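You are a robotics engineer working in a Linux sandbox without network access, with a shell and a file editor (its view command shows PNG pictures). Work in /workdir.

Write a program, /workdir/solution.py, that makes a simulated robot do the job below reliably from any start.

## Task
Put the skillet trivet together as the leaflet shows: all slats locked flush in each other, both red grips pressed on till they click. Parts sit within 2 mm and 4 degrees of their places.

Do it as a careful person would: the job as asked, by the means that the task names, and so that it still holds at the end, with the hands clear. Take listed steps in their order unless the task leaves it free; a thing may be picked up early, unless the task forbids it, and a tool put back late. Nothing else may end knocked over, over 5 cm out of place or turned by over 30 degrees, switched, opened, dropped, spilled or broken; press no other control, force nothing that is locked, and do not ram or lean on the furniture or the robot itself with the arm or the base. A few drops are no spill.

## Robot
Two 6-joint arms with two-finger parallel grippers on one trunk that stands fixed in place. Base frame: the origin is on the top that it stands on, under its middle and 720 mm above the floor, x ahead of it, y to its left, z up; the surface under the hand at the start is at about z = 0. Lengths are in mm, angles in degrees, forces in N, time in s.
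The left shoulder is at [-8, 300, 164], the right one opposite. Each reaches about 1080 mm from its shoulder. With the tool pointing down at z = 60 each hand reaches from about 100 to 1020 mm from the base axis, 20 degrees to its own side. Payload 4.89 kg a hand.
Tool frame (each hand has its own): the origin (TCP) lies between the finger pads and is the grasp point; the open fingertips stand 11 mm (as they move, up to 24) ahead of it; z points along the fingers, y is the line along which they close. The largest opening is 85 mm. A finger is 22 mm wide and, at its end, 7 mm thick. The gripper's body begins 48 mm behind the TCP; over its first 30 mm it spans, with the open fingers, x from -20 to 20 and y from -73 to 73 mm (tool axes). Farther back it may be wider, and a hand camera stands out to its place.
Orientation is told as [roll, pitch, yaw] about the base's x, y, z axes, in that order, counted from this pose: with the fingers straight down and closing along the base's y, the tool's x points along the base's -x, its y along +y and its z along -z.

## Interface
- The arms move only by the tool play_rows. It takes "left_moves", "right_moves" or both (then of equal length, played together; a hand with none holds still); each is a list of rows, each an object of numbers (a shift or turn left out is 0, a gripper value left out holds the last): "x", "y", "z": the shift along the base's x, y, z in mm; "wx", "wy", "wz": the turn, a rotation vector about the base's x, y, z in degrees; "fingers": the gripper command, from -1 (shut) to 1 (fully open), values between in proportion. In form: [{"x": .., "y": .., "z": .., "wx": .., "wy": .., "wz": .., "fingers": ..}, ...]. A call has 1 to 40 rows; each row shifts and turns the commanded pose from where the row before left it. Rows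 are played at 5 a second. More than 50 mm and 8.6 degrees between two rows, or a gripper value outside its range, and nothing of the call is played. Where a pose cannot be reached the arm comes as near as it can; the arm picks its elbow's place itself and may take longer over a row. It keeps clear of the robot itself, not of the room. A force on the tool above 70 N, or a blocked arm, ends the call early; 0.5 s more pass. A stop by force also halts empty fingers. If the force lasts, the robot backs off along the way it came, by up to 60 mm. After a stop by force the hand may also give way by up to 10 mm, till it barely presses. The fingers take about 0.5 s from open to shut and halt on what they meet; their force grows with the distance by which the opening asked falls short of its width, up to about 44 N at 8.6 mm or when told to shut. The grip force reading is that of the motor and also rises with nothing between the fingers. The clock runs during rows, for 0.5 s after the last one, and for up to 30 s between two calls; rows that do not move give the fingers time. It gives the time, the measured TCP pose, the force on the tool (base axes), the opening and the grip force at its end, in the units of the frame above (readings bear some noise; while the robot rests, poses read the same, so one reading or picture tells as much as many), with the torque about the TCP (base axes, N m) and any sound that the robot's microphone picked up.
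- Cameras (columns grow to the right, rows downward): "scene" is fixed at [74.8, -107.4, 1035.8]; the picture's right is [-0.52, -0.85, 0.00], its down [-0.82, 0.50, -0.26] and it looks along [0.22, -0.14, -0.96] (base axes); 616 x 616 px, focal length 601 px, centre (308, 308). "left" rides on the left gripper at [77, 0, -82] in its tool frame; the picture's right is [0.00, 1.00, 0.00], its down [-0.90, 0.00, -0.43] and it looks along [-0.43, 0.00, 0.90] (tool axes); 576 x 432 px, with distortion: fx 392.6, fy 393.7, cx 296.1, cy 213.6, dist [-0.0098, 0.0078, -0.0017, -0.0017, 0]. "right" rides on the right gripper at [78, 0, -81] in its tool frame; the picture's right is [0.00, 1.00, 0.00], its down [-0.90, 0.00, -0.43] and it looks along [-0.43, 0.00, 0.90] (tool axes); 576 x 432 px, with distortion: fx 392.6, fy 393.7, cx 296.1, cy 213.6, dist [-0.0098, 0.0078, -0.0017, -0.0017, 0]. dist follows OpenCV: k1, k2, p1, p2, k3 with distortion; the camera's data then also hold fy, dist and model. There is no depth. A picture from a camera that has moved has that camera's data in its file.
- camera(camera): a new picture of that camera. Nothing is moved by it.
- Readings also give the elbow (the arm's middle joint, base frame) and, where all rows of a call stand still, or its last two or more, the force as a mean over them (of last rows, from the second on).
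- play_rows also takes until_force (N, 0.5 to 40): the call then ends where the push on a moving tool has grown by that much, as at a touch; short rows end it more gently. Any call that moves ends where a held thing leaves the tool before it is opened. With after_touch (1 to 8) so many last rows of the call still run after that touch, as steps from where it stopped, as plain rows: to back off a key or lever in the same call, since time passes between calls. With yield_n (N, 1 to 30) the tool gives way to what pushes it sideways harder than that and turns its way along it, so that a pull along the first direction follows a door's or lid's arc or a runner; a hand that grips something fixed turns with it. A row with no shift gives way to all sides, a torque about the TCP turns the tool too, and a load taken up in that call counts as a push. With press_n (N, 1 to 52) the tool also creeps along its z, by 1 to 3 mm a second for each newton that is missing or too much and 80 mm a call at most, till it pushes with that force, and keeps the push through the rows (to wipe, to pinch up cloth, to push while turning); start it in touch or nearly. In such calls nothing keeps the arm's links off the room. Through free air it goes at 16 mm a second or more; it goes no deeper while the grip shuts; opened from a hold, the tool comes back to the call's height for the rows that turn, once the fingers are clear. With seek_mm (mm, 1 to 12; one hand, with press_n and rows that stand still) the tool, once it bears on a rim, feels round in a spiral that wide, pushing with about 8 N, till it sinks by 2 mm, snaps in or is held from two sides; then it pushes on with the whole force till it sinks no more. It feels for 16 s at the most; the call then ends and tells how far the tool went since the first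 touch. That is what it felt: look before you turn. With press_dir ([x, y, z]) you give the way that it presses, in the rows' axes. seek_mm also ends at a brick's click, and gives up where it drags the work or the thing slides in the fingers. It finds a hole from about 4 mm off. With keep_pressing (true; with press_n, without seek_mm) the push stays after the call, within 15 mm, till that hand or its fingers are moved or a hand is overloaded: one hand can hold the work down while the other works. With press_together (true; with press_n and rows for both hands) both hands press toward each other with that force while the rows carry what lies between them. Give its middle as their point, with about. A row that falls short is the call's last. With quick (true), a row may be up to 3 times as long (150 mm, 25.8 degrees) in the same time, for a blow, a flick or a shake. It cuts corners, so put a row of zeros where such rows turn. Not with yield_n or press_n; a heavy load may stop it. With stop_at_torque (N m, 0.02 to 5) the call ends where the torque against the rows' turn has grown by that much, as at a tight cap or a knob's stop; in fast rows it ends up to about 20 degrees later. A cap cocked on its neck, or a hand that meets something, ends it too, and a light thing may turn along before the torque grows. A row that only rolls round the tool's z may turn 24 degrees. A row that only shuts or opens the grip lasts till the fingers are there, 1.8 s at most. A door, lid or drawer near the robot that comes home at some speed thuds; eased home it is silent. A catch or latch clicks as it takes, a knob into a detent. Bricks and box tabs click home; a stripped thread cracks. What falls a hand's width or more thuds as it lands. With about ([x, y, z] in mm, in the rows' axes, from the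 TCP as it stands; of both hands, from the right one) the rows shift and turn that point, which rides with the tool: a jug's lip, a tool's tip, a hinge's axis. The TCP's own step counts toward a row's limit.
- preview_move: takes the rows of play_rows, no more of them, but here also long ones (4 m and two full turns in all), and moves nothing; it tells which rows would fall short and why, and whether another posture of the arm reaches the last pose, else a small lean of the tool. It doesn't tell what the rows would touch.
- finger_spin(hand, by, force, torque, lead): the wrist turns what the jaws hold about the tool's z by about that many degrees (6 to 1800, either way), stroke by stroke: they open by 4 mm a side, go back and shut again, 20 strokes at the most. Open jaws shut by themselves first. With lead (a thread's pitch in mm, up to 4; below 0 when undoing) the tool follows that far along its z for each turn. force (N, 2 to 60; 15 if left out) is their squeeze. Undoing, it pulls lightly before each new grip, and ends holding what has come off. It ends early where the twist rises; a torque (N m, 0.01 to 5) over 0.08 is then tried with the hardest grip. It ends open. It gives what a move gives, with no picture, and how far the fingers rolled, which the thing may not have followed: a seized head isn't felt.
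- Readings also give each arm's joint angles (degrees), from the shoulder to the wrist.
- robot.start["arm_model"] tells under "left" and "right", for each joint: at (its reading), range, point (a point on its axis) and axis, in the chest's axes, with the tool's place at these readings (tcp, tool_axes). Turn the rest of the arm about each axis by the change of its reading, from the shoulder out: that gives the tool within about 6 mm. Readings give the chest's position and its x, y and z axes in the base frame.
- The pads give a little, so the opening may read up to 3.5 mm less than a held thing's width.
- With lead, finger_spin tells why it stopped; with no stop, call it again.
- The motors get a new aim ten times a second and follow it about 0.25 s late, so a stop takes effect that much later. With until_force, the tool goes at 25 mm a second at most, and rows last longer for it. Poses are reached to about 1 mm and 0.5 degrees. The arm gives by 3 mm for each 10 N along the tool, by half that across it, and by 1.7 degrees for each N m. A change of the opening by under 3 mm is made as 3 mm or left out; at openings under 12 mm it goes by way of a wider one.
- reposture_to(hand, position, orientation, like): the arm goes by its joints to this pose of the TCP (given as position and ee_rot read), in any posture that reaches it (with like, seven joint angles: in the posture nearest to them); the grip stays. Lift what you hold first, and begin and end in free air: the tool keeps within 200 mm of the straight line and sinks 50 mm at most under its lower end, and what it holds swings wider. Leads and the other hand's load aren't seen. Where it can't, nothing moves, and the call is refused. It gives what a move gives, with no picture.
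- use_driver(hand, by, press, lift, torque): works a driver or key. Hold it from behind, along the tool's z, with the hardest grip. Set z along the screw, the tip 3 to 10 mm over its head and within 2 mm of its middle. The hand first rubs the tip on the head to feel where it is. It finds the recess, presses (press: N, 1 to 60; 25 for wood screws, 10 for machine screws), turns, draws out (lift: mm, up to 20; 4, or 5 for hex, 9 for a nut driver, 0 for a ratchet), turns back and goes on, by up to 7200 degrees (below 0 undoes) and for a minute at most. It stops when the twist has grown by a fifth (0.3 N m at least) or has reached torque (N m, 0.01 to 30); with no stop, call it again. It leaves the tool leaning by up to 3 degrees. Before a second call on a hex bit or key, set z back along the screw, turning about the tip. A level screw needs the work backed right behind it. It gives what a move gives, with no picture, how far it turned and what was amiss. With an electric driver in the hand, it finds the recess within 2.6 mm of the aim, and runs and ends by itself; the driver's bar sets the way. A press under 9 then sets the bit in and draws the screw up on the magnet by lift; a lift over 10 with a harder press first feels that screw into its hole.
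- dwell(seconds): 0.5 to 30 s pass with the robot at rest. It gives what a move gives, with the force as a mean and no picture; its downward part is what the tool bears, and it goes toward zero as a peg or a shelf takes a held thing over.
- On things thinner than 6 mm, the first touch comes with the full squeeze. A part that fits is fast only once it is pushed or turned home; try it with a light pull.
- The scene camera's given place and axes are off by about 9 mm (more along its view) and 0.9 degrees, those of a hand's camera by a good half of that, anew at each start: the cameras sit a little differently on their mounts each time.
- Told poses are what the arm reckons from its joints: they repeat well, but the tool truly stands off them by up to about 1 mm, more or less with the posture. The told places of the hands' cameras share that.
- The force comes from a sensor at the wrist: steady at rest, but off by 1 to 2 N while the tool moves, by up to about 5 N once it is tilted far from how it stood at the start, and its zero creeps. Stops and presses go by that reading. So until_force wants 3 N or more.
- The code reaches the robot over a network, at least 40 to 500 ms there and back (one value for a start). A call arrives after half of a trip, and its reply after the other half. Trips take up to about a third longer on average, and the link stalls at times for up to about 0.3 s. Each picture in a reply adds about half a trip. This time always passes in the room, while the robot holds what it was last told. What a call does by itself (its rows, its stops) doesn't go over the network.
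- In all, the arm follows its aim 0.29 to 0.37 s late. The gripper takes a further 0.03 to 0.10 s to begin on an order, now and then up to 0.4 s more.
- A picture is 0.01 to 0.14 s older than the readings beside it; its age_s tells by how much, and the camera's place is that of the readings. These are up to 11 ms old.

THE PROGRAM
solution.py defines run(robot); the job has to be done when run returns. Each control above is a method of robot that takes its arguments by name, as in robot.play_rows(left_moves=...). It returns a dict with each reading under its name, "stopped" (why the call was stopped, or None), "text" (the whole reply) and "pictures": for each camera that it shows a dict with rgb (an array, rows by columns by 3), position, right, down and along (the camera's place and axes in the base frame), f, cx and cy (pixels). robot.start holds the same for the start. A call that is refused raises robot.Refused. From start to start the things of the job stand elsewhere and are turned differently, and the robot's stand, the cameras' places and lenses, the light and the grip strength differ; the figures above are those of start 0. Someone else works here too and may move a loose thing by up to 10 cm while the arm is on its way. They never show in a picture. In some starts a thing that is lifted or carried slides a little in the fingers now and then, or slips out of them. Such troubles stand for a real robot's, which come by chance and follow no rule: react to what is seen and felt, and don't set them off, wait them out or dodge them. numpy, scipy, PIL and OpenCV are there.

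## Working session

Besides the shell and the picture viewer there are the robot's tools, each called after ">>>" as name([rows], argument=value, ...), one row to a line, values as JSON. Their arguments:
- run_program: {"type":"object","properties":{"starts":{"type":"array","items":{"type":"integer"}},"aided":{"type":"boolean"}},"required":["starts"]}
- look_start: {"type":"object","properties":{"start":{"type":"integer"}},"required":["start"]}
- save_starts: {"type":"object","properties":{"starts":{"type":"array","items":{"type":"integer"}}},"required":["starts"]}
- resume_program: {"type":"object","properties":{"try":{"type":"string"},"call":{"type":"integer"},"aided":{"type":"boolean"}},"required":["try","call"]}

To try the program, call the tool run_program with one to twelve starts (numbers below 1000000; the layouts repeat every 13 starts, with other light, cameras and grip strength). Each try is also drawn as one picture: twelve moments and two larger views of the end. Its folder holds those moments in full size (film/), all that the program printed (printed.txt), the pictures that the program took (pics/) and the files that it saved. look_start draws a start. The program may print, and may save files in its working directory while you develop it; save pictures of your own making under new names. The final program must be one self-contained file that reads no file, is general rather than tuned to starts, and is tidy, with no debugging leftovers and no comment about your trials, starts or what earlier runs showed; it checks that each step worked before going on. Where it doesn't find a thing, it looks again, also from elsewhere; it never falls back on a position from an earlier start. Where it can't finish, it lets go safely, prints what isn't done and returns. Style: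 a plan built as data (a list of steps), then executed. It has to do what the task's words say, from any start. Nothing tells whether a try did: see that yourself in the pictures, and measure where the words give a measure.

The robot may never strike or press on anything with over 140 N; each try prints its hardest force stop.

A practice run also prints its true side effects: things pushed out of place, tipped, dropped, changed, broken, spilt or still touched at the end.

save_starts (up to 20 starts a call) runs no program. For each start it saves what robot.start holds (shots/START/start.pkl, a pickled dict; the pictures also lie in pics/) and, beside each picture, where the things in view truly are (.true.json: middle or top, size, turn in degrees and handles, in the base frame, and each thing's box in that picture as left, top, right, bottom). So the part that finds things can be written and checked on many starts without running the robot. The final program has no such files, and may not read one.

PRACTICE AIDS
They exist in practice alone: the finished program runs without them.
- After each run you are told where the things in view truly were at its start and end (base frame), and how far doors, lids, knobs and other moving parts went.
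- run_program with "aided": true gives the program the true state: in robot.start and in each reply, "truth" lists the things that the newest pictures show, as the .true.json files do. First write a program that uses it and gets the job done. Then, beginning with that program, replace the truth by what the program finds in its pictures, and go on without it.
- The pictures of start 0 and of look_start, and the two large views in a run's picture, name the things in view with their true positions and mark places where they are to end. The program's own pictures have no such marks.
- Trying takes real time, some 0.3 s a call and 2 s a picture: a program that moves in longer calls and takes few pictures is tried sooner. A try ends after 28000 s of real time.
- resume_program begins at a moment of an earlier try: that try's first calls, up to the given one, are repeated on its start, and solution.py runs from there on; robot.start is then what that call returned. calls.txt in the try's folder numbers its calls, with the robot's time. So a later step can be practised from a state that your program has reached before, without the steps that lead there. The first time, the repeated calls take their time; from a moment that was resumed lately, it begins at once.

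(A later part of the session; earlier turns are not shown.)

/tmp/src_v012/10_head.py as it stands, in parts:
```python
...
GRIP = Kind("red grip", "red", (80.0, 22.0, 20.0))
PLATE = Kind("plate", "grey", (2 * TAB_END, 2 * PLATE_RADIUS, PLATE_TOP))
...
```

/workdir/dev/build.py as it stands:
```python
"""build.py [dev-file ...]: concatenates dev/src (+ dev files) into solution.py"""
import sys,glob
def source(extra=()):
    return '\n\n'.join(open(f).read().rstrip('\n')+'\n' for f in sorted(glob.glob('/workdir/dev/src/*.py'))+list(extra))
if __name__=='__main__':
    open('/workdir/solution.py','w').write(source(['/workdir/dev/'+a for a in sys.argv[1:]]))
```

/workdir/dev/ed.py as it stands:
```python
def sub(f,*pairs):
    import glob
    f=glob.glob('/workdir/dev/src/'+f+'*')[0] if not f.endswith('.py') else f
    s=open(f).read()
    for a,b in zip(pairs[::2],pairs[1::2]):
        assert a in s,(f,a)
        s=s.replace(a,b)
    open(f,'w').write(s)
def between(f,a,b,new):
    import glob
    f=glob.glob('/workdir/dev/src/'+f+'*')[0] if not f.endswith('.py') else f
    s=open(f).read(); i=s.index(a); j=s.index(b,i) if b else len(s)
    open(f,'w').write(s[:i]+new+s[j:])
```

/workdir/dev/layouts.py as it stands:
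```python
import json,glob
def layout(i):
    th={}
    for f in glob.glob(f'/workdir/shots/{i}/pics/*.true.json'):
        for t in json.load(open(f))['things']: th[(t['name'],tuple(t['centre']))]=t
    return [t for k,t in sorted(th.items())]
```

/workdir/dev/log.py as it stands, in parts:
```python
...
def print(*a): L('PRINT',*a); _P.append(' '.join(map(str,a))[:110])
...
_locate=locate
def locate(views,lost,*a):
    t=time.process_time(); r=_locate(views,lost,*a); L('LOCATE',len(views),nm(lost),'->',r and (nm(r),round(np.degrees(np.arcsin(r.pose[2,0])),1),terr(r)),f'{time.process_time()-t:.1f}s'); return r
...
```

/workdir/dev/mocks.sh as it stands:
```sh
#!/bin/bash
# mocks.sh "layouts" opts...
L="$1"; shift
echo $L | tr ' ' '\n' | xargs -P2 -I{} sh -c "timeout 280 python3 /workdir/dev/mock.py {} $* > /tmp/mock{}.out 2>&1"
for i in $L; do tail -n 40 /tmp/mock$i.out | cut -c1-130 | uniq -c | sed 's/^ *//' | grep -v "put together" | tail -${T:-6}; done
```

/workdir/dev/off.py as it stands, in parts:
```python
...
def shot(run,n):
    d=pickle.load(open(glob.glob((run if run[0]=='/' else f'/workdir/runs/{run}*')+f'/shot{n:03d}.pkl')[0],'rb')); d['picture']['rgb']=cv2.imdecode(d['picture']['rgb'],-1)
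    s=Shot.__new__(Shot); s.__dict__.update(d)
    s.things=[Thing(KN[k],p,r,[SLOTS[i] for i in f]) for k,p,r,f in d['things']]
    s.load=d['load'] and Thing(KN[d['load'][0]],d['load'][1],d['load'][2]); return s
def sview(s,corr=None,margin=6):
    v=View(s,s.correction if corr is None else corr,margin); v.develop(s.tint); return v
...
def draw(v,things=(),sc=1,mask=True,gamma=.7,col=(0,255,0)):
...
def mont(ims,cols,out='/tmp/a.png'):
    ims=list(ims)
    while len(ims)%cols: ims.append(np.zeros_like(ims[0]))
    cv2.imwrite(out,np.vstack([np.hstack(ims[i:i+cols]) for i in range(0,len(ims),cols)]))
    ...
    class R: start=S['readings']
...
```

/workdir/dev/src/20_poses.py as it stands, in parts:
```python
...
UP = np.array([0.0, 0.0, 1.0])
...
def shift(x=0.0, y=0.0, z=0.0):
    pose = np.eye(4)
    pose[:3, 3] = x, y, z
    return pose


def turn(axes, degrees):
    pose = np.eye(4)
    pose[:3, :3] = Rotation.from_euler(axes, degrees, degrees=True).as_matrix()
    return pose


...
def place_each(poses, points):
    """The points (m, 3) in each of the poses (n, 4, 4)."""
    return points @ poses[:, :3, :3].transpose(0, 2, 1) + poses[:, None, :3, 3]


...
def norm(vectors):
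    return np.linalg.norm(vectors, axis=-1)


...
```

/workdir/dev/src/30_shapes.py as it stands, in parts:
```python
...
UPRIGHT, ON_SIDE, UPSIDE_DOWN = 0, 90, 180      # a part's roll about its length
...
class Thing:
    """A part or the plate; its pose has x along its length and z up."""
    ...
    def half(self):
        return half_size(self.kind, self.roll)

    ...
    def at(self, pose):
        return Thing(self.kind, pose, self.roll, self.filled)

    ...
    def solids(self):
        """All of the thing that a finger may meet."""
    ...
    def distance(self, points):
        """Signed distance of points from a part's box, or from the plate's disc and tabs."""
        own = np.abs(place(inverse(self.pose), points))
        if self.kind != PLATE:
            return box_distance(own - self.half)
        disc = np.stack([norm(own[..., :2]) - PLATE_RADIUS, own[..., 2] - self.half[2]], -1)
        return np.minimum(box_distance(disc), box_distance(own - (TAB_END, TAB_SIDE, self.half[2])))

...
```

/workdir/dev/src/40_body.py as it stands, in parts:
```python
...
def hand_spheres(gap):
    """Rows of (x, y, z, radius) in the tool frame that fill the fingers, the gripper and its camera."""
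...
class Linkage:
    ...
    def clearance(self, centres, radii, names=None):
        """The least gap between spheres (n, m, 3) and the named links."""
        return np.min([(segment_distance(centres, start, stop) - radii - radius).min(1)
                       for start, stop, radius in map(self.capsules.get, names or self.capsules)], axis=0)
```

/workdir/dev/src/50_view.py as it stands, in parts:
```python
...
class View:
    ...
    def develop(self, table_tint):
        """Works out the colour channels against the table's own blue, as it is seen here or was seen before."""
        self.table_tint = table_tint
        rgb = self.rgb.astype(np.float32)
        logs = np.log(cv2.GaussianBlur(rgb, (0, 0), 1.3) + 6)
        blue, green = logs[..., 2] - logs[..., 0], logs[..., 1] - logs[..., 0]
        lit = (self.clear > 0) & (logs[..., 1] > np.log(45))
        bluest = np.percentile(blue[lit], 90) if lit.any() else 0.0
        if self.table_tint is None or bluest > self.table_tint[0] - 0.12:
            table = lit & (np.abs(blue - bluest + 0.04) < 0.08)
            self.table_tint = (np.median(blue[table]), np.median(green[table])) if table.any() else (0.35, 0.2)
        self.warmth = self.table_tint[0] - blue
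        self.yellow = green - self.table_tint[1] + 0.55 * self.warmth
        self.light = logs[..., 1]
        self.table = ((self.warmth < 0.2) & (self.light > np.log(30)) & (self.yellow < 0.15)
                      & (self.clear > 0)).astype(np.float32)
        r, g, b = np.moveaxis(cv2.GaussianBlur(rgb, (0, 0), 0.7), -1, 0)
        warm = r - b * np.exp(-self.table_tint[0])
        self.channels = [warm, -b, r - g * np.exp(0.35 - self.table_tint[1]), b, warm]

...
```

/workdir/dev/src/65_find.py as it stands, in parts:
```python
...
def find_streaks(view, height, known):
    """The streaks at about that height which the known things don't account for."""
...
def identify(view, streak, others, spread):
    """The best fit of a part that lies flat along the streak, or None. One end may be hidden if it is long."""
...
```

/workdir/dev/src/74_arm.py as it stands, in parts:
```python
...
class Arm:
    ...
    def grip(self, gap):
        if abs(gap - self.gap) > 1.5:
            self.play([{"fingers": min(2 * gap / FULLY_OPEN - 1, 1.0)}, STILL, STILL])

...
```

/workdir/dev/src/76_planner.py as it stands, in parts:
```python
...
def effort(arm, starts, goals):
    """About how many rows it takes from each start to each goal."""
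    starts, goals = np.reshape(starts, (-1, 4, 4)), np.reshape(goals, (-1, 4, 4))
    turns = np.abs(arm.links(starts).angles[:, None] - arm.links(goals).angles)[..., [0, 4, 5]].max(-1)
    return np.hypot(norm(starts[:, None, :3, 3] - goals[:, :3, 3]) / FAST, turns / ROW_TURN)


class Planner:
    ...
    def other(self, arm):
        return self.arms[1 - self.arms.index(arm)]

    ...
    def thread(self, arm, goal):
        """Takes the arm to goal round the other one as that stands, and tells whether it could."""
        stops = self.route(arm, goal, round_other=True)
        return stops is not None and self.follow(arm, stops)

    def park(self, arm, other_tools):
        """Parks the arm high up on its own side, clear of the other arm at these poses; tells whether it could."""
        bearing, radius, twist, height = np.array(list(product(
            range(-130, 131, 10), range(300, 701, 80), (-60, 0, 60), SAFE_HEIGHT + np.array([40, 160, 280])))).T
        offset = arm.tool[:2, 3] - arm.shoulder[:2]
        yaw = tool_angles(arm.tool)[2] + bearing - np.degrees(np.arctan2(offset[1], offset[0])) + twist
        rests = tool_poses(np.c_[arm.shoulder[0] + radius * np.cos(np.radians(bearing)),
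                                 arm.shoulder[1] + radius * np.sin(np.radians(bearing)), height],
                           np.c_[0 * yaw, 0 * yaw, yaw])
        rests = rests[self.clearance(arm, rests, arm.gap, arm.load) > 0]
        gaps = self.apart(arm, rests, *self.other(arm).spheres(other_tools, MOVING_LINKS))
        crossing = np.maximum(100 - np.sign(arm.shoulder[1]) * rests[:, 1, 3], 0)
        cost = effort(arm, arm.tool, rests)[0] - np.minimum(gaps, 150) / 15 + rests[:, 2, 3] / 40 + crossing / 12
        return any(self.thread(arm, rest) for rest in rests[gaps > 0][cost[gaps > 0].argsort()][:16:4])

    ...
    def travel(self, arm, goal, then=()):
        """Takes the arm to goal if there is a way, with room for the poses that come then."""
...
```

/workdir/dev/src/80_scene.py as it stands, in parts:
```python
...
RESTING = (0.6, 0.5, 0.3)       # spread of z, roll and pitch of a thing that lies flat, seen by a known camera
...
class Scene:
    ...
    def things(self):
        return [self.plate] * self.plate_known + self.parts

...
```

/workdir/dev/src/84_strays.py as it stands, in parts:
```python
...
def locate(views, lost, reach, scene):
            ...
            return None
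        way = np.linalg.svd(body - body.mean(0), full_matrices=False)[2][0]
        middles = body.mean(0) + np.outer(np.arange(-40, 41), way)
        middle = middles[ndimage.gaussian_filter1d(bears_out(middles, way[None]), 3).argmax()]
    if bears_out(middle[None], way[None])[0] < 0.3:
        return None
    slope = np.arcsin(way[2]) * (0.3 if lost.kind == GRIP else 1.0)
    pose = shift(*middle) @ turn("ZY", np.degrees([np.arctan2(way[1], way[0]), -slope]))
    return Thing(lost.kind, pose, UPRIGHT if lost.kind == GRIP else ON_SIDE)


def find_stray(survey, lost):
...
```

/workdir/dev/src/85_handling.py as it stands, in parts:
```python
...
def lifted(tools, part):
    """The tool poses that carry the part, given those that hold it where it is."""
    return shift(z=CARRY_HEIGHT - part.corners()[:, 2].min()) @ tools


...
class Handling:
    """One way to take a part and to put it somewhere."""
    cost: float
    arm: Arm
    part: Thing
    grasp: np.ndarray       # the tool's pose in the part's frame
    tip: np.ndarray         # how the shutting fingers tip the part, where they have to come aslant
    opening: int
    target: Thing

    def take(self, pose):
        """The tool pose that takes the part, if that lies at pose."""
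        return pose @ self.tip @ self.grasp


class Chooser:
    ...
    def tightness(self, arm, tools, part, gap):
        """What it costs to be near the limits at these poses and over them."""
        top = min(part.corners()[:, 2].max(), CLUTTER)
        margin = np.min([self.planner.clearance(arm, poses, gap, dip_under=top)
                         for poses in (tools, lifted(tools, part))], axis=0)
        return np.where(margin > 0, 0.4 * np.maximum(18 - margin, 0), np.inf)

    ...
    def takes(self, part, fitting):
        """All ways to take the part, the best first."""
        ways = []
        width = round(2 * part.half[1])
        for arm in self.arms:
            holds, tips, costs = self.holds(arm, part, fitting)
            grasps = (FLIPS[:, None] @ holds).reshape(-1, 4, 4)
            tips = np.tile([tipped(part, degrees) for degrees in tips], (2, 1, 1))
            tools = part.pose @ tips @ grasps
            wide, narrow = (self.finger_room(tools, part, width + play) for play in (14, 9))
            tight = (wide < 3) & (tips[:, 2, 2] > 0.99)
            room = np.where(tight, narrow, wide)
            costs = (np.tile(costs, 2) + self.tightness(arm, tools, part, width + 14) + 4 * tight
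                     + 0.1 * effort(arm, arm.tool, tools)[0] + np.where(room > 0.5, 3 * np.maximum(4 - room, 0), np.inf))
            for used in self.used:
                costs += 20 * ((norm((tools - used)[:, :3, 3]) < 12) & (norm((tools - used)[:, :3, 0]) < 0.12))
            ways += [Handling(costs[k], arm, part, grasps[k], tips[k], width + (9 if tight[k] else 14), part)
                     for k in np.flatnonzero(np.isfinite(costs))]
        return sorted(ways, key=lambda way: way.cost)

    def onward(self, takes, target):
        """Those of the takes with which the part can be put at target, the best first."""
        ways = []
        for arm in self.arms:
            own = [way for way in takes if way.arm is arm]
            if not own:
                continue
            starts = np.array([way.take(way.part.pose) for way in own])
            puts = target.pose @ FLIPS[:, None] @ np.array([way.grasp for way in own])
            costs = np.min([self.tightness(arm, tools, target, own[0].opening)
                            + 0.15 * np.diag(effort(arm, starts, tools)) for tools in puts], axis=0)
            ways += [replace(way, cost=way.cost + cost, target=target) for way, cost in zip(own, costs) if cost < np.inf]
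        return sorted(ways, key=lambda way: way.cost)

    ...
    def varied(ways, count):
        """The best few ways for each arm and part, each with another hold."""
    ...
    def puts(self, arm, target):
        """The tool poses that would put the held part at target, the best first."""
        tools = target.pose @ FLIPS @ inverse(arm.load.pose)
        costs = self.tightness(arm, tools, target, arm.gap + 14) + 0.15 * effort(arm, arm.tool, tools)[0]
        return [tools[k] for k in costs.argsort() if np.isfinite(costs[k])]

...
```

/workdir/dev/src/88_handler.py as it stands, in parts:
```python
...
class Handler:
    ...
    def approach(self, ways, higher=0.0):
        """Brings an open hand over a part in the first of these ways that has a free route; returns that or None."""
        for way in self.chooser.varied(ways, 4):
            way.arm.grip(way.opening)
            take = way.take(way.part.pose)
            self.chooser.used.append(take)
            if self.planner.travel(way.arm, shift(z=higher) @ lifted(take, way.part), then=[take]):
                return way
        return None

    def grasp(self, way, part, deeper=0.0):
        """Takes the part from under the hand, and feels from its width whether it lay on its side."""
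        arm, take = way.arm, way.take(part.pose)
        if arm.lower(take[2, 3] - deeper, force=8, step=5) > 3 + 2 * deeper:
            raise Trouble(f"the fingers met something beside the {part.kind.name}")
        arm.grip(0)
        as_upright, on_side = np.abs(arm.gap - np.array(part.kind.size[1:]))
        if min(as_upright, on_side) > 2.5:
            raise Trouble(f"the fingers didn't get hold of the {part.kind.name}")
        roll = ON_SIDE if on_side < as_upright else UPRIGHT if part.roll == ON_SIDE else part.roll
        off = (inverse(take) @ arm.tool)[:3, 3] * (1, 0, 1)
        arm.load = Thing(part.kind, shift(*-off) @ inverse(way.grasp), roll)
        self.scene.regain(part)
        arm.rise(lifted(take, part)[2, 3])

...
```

```bash
cd /workdir && export OMP_NUM_THREADS=1; cat > /tmp/t.py <<'EOF'
exec(open('/workdir/dev/off.py').read())
s=shot('012_start7',15); v=sview(s); plate=[t for t in s.things if t.kind==PLATE]; R=[]
for st in find_streaks(v,16.,plate):
    res=identify(v,st,[],RESTING)
    if res: print(res.thing.kind.name,res.thing.roll,res.thing.middle,res.support,res.evidence); R.append(res.thing)
mont([draw(v,R)],1)
EOF
python3 /tmp/t.py
```

```text
long dark slat 0 [  64.1  -158.47   10.98] 1.0 10.988837705700458
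short dark slat 180 [230.1  165.57  11.18] 0.9154992547026733 7.467372118258821
long pale slat 0 [318.1  225.86  11.1 ] 0.9149972603524553 7.411461363682175
long pale slat 0 [411.62 183.51  11.06] 0.8743388161609086 6.292233123368938
```

View /tmp/a.png

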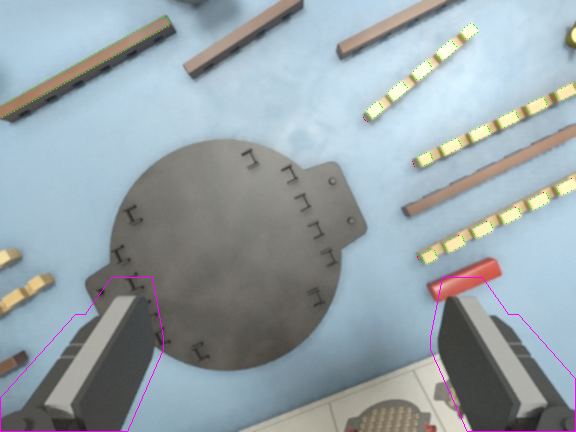

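```bash
cd /workdir && python3 - <<'EOF'
exec(open('/workdir/dev/ed.py').read())
sub('50','''        self.light = logs[..., 1]
''','''        self.light = logs[..., 1]
        self.yellow = np.where(self.light > np.log(238), np.maximum(self.yellow, 0.1), self.yellow)     # overexposed
''')
EOF
export OMP_NUM_THREADS=1; python3 /tmp/t.py; T=2 dev/mocks.sh "3 9" slip=0.03 move=0.02; grep -hE "PRINT|MOCK|LOCATE|HAND_OVER|RESCUE" /tmp/mock[39]/log.txt | cut -c1-140; python3 dev/build.py log.py
```

```text
long dark slat 0 [  64.1  -158.47   10.98] 1.0 10.988837705700458
short pale slat 0 [230.1  165.57  11.18] 0.9154992547026733 7.467372118258821
long pale slat 0 [318.1  225.86  11.1 ] 0.9149972603524553 7.411461363682175
long pale slat 0 [411.62 183.51  11.06] 0.8743388161609086 6.292233123368938
1 RESULT 3 seated 14 clock 995 moved 3
1 9 troubles; ["seat part 1, a long pale slat: the fingers can't get at the fallen long pale slat", 'Not done: seat part 1, a long p
1 RESULT 9 seated 0 clock 392 moved 0
[206|271] MOCK put down sps/90(220.0,-654.1,28.0)@-158.4
[207|273] PRINT seat part 6, a short pale slat: the short pale slat slipped out of the right hand
[224|287] LOCATE 4 sps(219.9,-654.1,57.1)@21.6 -> ('sps/90(220.9,-658.1,18.2)@25.6', np.float64(15.0), 'err[1.0, -4.0, 4.0]') 0.3s
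[230|298] LOCATE 6 sps/90(220.9,-658.1,18.2)@25.6 -> ('sps/90(220.1,-655.9,26.4)@21.5', np.float64(-0.6), 'err[0.2, -1.7, -0.2]') 0.2s
[240|317] MOCK put down sps/90(175.1,-677.9,6.0)@79.2
[242|320] RESCUE  0.5s
[256|339] MOCK put down sps/90(217.0,-627.9,28.0)@36.4
[257|341] PRINT seat part 6, a short pale slat: the short pale slat slipped out of the right hand
[273|362] LOCATE 4 sps/90(217.0,-627.8,119.9)@36.4 -> ('sps/90(216.2,-627.0,29.2)@36.4', np.float64(0.4), 'err[-0.8, 0.9, -0.1]') 0.3s
[279|375] LOCATE 6 sps/90(216.2,-627.0,29.2)@36.4 -> ('sps/90(215.4,-627.4,27.3)@36.2', np.float64(2.1), 'err[-1.6, 0.5, -0.2]') 0.2s
[289|393] MOCK put down sps/90(154.5,-691.2,6.0)@55.7
[291|396] RESCUE  0.5s
[303|413] MOCK put down sps(395.6,-46.1,31.0)@130.3
[304|415] PRINT seat part 6, a short pale slat: the short pale slat slipped out of the right hand
[325|433] LOCATE 4 sps/90(395.6,-46.1,75.0)@130.3 -> ('sps/90(395.1,-45.7,26.9)@-49.6', np.float64(2.2), 'err[-0.5, 0.4, 0.1]') 0.3s
[331|441] LOCATE 6 sps/90(395.1,-45.7,26.9)@-49.6 -> ('sps/90(394.2,-44.7,27.3)@-49.8', np.float64(-2.0), 'err[-1.4, 1.3, -0.2]') 0.2s
[343|460] MOCK put down sps(363.2,-51.5,11.0)@97.5
[345|463] RESCUE  0.6s
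[360|483] MOCK moved p(287.0,-306.9,4.0)@-89.3
[377|501] LOCATE 4 sps(402.1,-310.1,19.0)@90.0 -> ('sps/90(371.9,-304.7,16.0)@-89.0', np.float64(4.9), 'err[-0.2, 1.2, 0.3]') 0.3s
[387|510] LOCATE 6 sps/90(371.9,-304.7,16.0)@-89.0 -> ('sps/90(371.8,-305.7,16.6)@-89.5', np.float64(-1.2), 'err[-0.2, 0.2, -0.2]') 0.2s
[387|510] PRINT seat part 6, a short pale slat: the fingers can't get at the fallen short pale slat
[438|575] MOCK put down lds(240.3,-97.8,11.0)@-116.5
[439|576] PRINT seat part 8, a long dark slat: the long dark slat slipped out of the left hand
[453|591] MOCK moved sds(144.4,2.1,11.0)@-80.2
[455|595] MOCK moved sds(193.4,-5.1,11.0)@-76.0
[523|683] PRINT seat part 11, a short dark slat: the short dark slat isn't where it lay
[565|737] MOCK put down sds(153.3,-552.4,11.0)@-100.0
[566|738] PRINT seat part 12, a short dark slat: the short dark slat slipped out of the right hand
[585|761] MOCK put down sds(251.8,-588.7,11.0)@-69.4
[615|802] MOCK put down rg(349.4,-254.0,40.0)@-24.3
[616|805] PRINT seat part 13, a red grip: the red grip slipped out of the right hand
[635|821] LOCATE 4 rg(349.6,-254.0,56.0)@155.6 -> ('rg(349.2,-257.8,28.0)@-13.6', np.float64(8.4), 'err[-0.2, -3.8, 10.7]') 0.3s
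[649|835] LOCATE 6 rg(349.2,-257.8,28.0)@-13.6 -> ('rg(348.7,-255.9,32.2)@-22.0', np.float64(1.6), 'err[-0.7, -1.9, 2.3]') 0.2s
[658|851] PRINT seat part 13, a red grip: the fingers didn't get hold of the red grip
[658|851] MOCK put down rg(347.8,-258.0,40.0)@-24.3
[678|871] LOCATE 4 rg(349.6,-254.0,56.0)@155.6 -> ('rg(339.8,-257.9,14.7)@-19.9', np.float64(6.6), 'err[-8.0, 0.1, 4.4]') 0.3s
[688|884] LOCATE 6 rg(339.8,-257.9,14.7)@-19.9 -> ('rg(348.0,-258.0,41.2)@-23.2', np.float64(0.0), 'err[0.2, -0.0, 1.1]') 0.2s
[702|907] MOCK put down rg(381.7,-136.8,10.0)@-77.3
[704|909] RESCUE  1.4s
[737|957] MOCK put down rg(400.3,-141.2,10.0)@35.4
[767|995] PRINT The trivet is put together.
[74|100] MOCK put down lps/90(380.8,-112.0,26.0)@158.6
[75|101] PRINT seat part 1, a long pale slat: the long pale slat slipped out of the left hand
[92|115] LOCATE 4 lps(380.5,-111.8,57.0)@-21.4 -> ('lps/90(367.4,-108.3,18.5)@-21.2', np.float64(6.0), 'err[-13.3, 3.6, 0.2]') 0.3s
[98|124] LOCATE 6 lps/90(367.4,-108.3,18.5)@-21.2 -> ('lps/90(372.1,-109.9,22.7)@-21.6', np.float64(-0.3), 'err[-8.7, 2.1, -0.2]') 0.2s
[108|141] MOCK put down lps/90(400.6,-97.9,6.0)@103.5
[110|144] RESCUE  0.3s
[123|164] PRINT seat part 1, a long pale slat: the slot is out of this arm's reach
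[128|173] MOCK put down lps(253.6,97.3,11.0)@173.3
[150|201] MOCK put down lps/90(237.9,-305.4,6.0)@-102.1
[151|205] PRINT seat part 1, a long pale slat: the long pale slat slipped out of the left hand
[172|228] LOCATE 4 lps(237.9,-305.4,57.0)@77.9 -> ('lps/90(237.8,-308.4,4.5)@77.3', np.float64(2.2), 'err[-0.0, -3.0, -0.7]') 0.4s
[182|240] LOCATE 6 lps/90(237.8,-308.4,4.5)@77.3 -> ('lps/90(238.3,-306.8,3.2)@77.8', np.float64(0.5), 'err[0.4, -1.4, -0.1]') 0.2s
[182|240] PRINT seat part 1, a long pale slat: the fingers can't get at the fallen long pale slat
[206|266] LOCATE 4 lps(237.9,-305.4,57.0)@77.9 -> ('lps/90(238.7,-306.5,5.5)@77.9', np.float64(-0.2), 'err[0.8, -1.1, -0.0]') 0.3s
[222|298] LOCATE 6 lps/90(238.7,-306.5,5.5)@77.9 -> ('lps/90(238.6,-306.6,5.5)@77.9', np.float64(-0.2), 'err[0.8, -1.1, -0.1]') 0.2s
[222|298] PRINT seat part 1, a long pale slat: the fingers can't get at the fallen long pale slat
[238|313] LOCATE 4 lps(237.9,-305.4,57.0)@77.9 -> ('lps/90(238.2,-308.1,6.0)@77.6', np.float64(1.9), 'err[0.3, -2.6, -0.3]') 0.3s
[244|321] LOCATE 6 lps/90(238.2,-308.1,6.0)@77.6 -> ('lps/90(238.4,-308.0,5.7)@77.8', np.float64(2.2), 'err[0.5, -2.6, -0.1]') 0.2s
[244|321] PRINT seat part 1, a long pale slat: the fingers can't get at the fallen long pale slat
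[262|339] LOCATE 4 lps(237.9,-305.4,57.0)@77.9 -> ('lps/90(239.3,-307.1,2.6)@77.9', np.float64(0.8), 'err[1.4, -1.6, -0.0]') 0.3s
[268|343] LOCATE 6 lps/90(239.3,-307.1,2.6)@77.9 -> ('lps/90(238.3,-307.1,4.7)@77.9', np.float64(0.7), 'err[0.4, -1.6, -0.1]') 0.2s
[268|343] PRINT seat part 1, a long pale slat: the fingers can't get at the fallen long pale slat
[284|358] LOCATE 4 lps(237.9,-305.4,57.0)@77.9 -> ('lps/90(236.8,-308.4,0.7)@77.5', np.float64(0.3), 'err[-1.1, -3.0, -0.4]') 0.3s
[290|363] LOCATE 6 lps/90(236.8,-308.4,0.7)@77.5 -> ('lps/90(238.0,-307.8,5.0)@77.9', np.float64(0.7), 'err[0.1, -2.4, -0.0]') 0.2s
[290|363] PRINT seat part 1, a long pale slat: the fingers can't get at the fallen long pale slat
[306|379] LOCATE 4 lps(237.9,-305.4,57.0)@77.9 -> ('lps/90(236.7,-309.0,9.3)@76.1', np.float64(0.1), 'err[-1.1, -3.6, -1.8]') 0.4s
[312|386] LOCATE 6 lps/90(236.7,-309.0,9.3)@76.1 -> ('lps/90(238.4,-307.0,5.4)@77.8', np.float64(0.7), 'err[0.5, -1.5, -0.2]') 0.2s
[312|386] PRINT seat part 1, a long pale slat: the fingers can't get at the fallen long pale slat
[316|392] PRINT Not done: seat part 1, a long pale slat; seat part 2, a long pale slat; seat part 3, a long pale slat; seat part 4, a long p
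```

```bash
cd /workdir && python3 - <<'EOF'
exec(open('/workdir/dev/ed.py').read())
sub('84','''    return Thing(lost.kind, pose, UPRIGHT if lost.kind == GRIP else ON_SIDE)

''','''    return rested(Thing(lost.kind, pose, UPRIGHT if lost.kind == GRIP else ON_SIDE), scene)

''','''def locate(''','''def rested(stray, scene):
    """The stray, raised and tilted as little as keeps it out of the table and of the known things."""
    lifts, tilts = np.array(list(product(range(17), range(-8, 9)))).T
    poses = np.array([shift(z=lift) @ stray.pose @ turn("y", tilt * 60 / stray.half[0])
                      for lift, tilt in zip(lifts, tilts)])
    underside = place_each(poses, np.linspace(2 - stray.half[0], stray.half[0] - 2, 50)[:, None] * (1, 0, 0)
                           - stray.half[2] * UP)
    gaps = np.min([underside[..., 2]] + [solid.distance(underside) for thing in scene.things
                                         for solid in thing.solids()], axis=(0, 2))
    return stray.at(poses[np.argmin(lifts ** 2 + 0.4 * tilts ** 2 + 300 * np.minimum(gaps + 0.5, 0) ** 2)])


def locate(''')
EOF
export OMP_NUM_THREADS=1; awk -F'[][|]' '$2>=110 && $2<=123' /tmp/mock9/log.txt | grep -vE "plate|parts" | cut -c1-150;  python3 dev/build.py log.py
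```

```text
[110|144]   r 3  [398.6, -89.3, 70.8] [-0.0, 0.0, -76.7] F [0, 0, 0] gap 36.0  
[110|144] SET_DOWN  0.2s
[110|144] RESCUE  0.3s
[112|147]   r 8  [372.8, -77.4, 340.0] [-0.0, 12.0, -92.0] F [0, 0, 0] gap 36.0  
[113|147] SHOT 26 right [372.8, -77.4, 340.0, 0.0, 12.0, -92.0]
[113|147]    + lps/90(400.7,-97.9,6.0)@103.5 err[0.0, 0.0, 0.0]
[114|148]   l 3  [527.8, 149.9, 380.0] [-0.0, -0.0, 9.5] F [0, 0, 0] gap 26.000000000000004  
[114|148]   route right [-184.2, -129.0, 380.0, 0.0, 0.0, 50.4] None True 1.9s
[114|148]   route right [-184.2, -129.0, 620.0, 0.0, 0.0, 50.4] None True 2.3s
[116|152]   r 18  [412.5, -715.8, 620.0] [-0.0, 0.0, -179.6] F [0, 0, 0] gap 36.0  
[116|152]   park right True 4.6s
[118|157]   l 18  [11.5, -185.1, 81.5] [0.0, 20.0, -87.1] F [0, 0, 0] gap 26.000000000000004  
[119|157] SHOT 27 left [11.5, -185.1, 81.5, 0.0, 20.0, -87.1]
[120|158]   l 2  [10.4, -185.1, 81.5] [0.0, 20.0, -87.1] F [0, 0, 0] gap 26.000000000000004  
[120|158]    - lps(12.7,-212.0,11.0)@-87.0 lost 1
[121|161]   l 10 {'until_force': 8} [10.4, -185.1, 35.5] [0.0, 20.0, -87.1] F [0, 0, 0] gap 26.000000000000004  
[122|162]   l 3  [10.4, -185.1, 35.5] [0.0, 20.0, -87.1] F [0, 0, 0] gap 13  
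[123|164]   l 3  [10.4, -185.1, 81.5] [0.0, 20.0, -87.1] F [0, 0, 0] gap 13  
[123|164] PICKED left lps(12.7,-212.0,11.0)@-87.0 cost 15.2 grasp [-27.1, 0.0, 24.5, 0.0, 20.0, 0.0] open 26
[123|164]   route left [220.0, -332.2, 81.5, 0.0, 20.0, -90.0] 3 False 0.0s
[123|164]   route right [162.7, -138.2, 620.0, 0.0, 0.0, -69.6] None True 0.2s
[123|164]   route right [190.1, -63.0, 500.0, 0.0, 0.0, -9.6] None True 0.2s
[123|164]   route right [190.1, -63.0, 620.0, 0.0, 0.0, -69.6] None True 0.2s
[123|164]   route right [-184.2, -129.0, 620.0, 0.0, 0.0, 50.4] None True 0.6s
[123|164]   park right False 1.4s
[123|164]   route right [492.4, -262.8, 380.0, 0.0, 0.0, -119.6] None True 0.2s
[123|164]   route right [458.5, -190.1, 380.0, 0.0, 0.0, -109.6] None True 0.2s
[123|164]   route right [492.4, -262.8, 500.0, 0.0, 0.0, -119.6] None True 0.1s
[123|164]   route right [389.2, -230.1, 500.0, 0.0, 0.0, -109.6] None True 0.3s
[123|164]   park right False 0.9s
[123|164]   route left [220.1, -385.6, 81.5, 0.0, 20.0, 90.0] 3 False 0.1s
[123|164]   route right [-184.2, -129.0, 380.0, 0.0, 0.0, 50.4] None True 1.3s
[123|164]   route right [-184.2, -129.0, 620.0, 0.0, 0.0, 50.4] None True 0.3s
[123|164]   route right [-19.8, 32.9, 620.0, 0.0, 0.0, -39.6] None True 0.4s
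[123|164]   park right False 2.7s
[123|164]   route right [492.4, -262.8, 380.0, 0.0, 0.0, -119.6] None True 0.2s
[123|164]   route right [567.5, -235.4, 380.0, 0.0, 0.0, -119.6] None True 0.3s
[123|164]   route right [351.2, -175.8, 380.0, 0.0, 0.0, -39.6] None True 0.2s
[123|164]   route right [527.8, -150.1, 380.0, 0.0, 0.0, -109.6] None True 0.2s
[123|164]   park right False 1.1s
[123|164] PRINT seat part 1, a long pale slat: the slot is out of this arm's reach
```

```bash
cd /workdir && python3 - <<'EOF'
exec(open('/workdir/dev/ed.py').read())
sub('85','''    target: Thing

''','''    target: Thing = None
    put: np.ndarray = None  # the tool's pose with the part at target

''','''width + (9 if tight[k] else 14), part)''','''width + (9 if tight[k] else 14))''',
'''            costs = np.min([self.tightness(arm, tools, target, own[0].opening)
                            + 0.15 * np.diag(effort(arm, starts, tools)) for tools in puts], axis=0)
            ways += [replace(way, cost=way.cost + cost, target=target) for way, cost in zip(own, costs) if cost < np.inf]
''','''            costs = np.array([self.tightness(arm, tools, target, own[0].opening)
                              + 0.15 * np.diag(effort(arm, starts, tools)) for tools in puts])
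            ways += [replace(own[k], cost=own[k].cost + costs[flip, k], target=target, put=puts[flip, k])
                     for k, flip in enumerate(costs.argmin(0)) if np.isfinite(costs[flip, k])]
''',
'''        """What it costs to be near the limits at these poses and over them."""''','''        """What it costs to be near the limits, or near the other arm's shoulder, at these poses and over them."""''',
'''        return np.where(margin > 0, 0.4 * np.maximum(18 - margin, 0), np.inf)''',
'''        body = place_each(tools, hand_spheres(gap)[-4:, :3]) - self.planner.other(arm).shoulder
        crowding = np.maximum(290 - norm(body[..., :2]).min(1), 0)
        return np.where(margin > 0, 0.4 * np.maximum(18 - margin, 0) + 0.1 * crowding, np.inf)''')
between('88','        for way in self.chooser.varied(ways, 4):','    def grasp','''        ways = self.chooser.varied(ways, 4)
        for way, later in [(way, [way.put]) for way in ways if way.target] + [(way, []) for way in ways]:
            way.arm.grip(way.opening)
            take = way.take(way.part.pose)
            if self.planner.travel(way.arm, shift(z=higher) @ lifted(take, way.part), then=[take, *later]):
                self.chooser.used.append(take)
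                return way
        return None

''')
sub('76','''        rests = rests[self.clearance(arm, rests, arm.gap, arm.load) > 0]
''','''        free = self.clearance(arm, rests, arm.gap, arm.load) > 0
        rests, sectors = rests[free], bearing[free] // 35
''','''        return any(self.thread(arm, rest) for rest in rests[gaps > 0][cost[gaps > 0].argsort()][:16:4])''',
'''        order = [k for k in cost.argsort() if gaps[k] > 0]
        best_of_each = sorted(np.unique(sectors[order], return_index=True)[1])
        return any(self.thread(arm, rests[order[k]]) for k in best_of_each[:5])''')
EOF
export OMP_NUM_THREADS=1; T=1 dev/mocks.sh "9 8 5 6 10 12"; grep -hE "PRINT" /tmp/mock{9,8,5,6,10,12}/log.txt | cut -c1-140; python3 dev/build.py log.py
```

```text
1 RESULT 9 seated 14 clock 612 moved 0
1 RESULT 8 seated 14 clock 654 moved 0
1 RESULT 5 seated 14 clock 593 moved 0
1 RESULT 6 seated 14 clock 629 moved 0
1 RESULT 10 seated 14 clock 636 moved 0
1 RESULT 12 seated 14 clock 566 moved 0
[436|612] PRINT The trivet is put together.
[463|654] PRINT The trivet is put together.
[417|593] PRINT The trivet is put together.
[440|629] PRINT The trivet is put together.
[476|636] PRINT The trivet is put together.
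[417|566] PRINT The trivet is put together.
```

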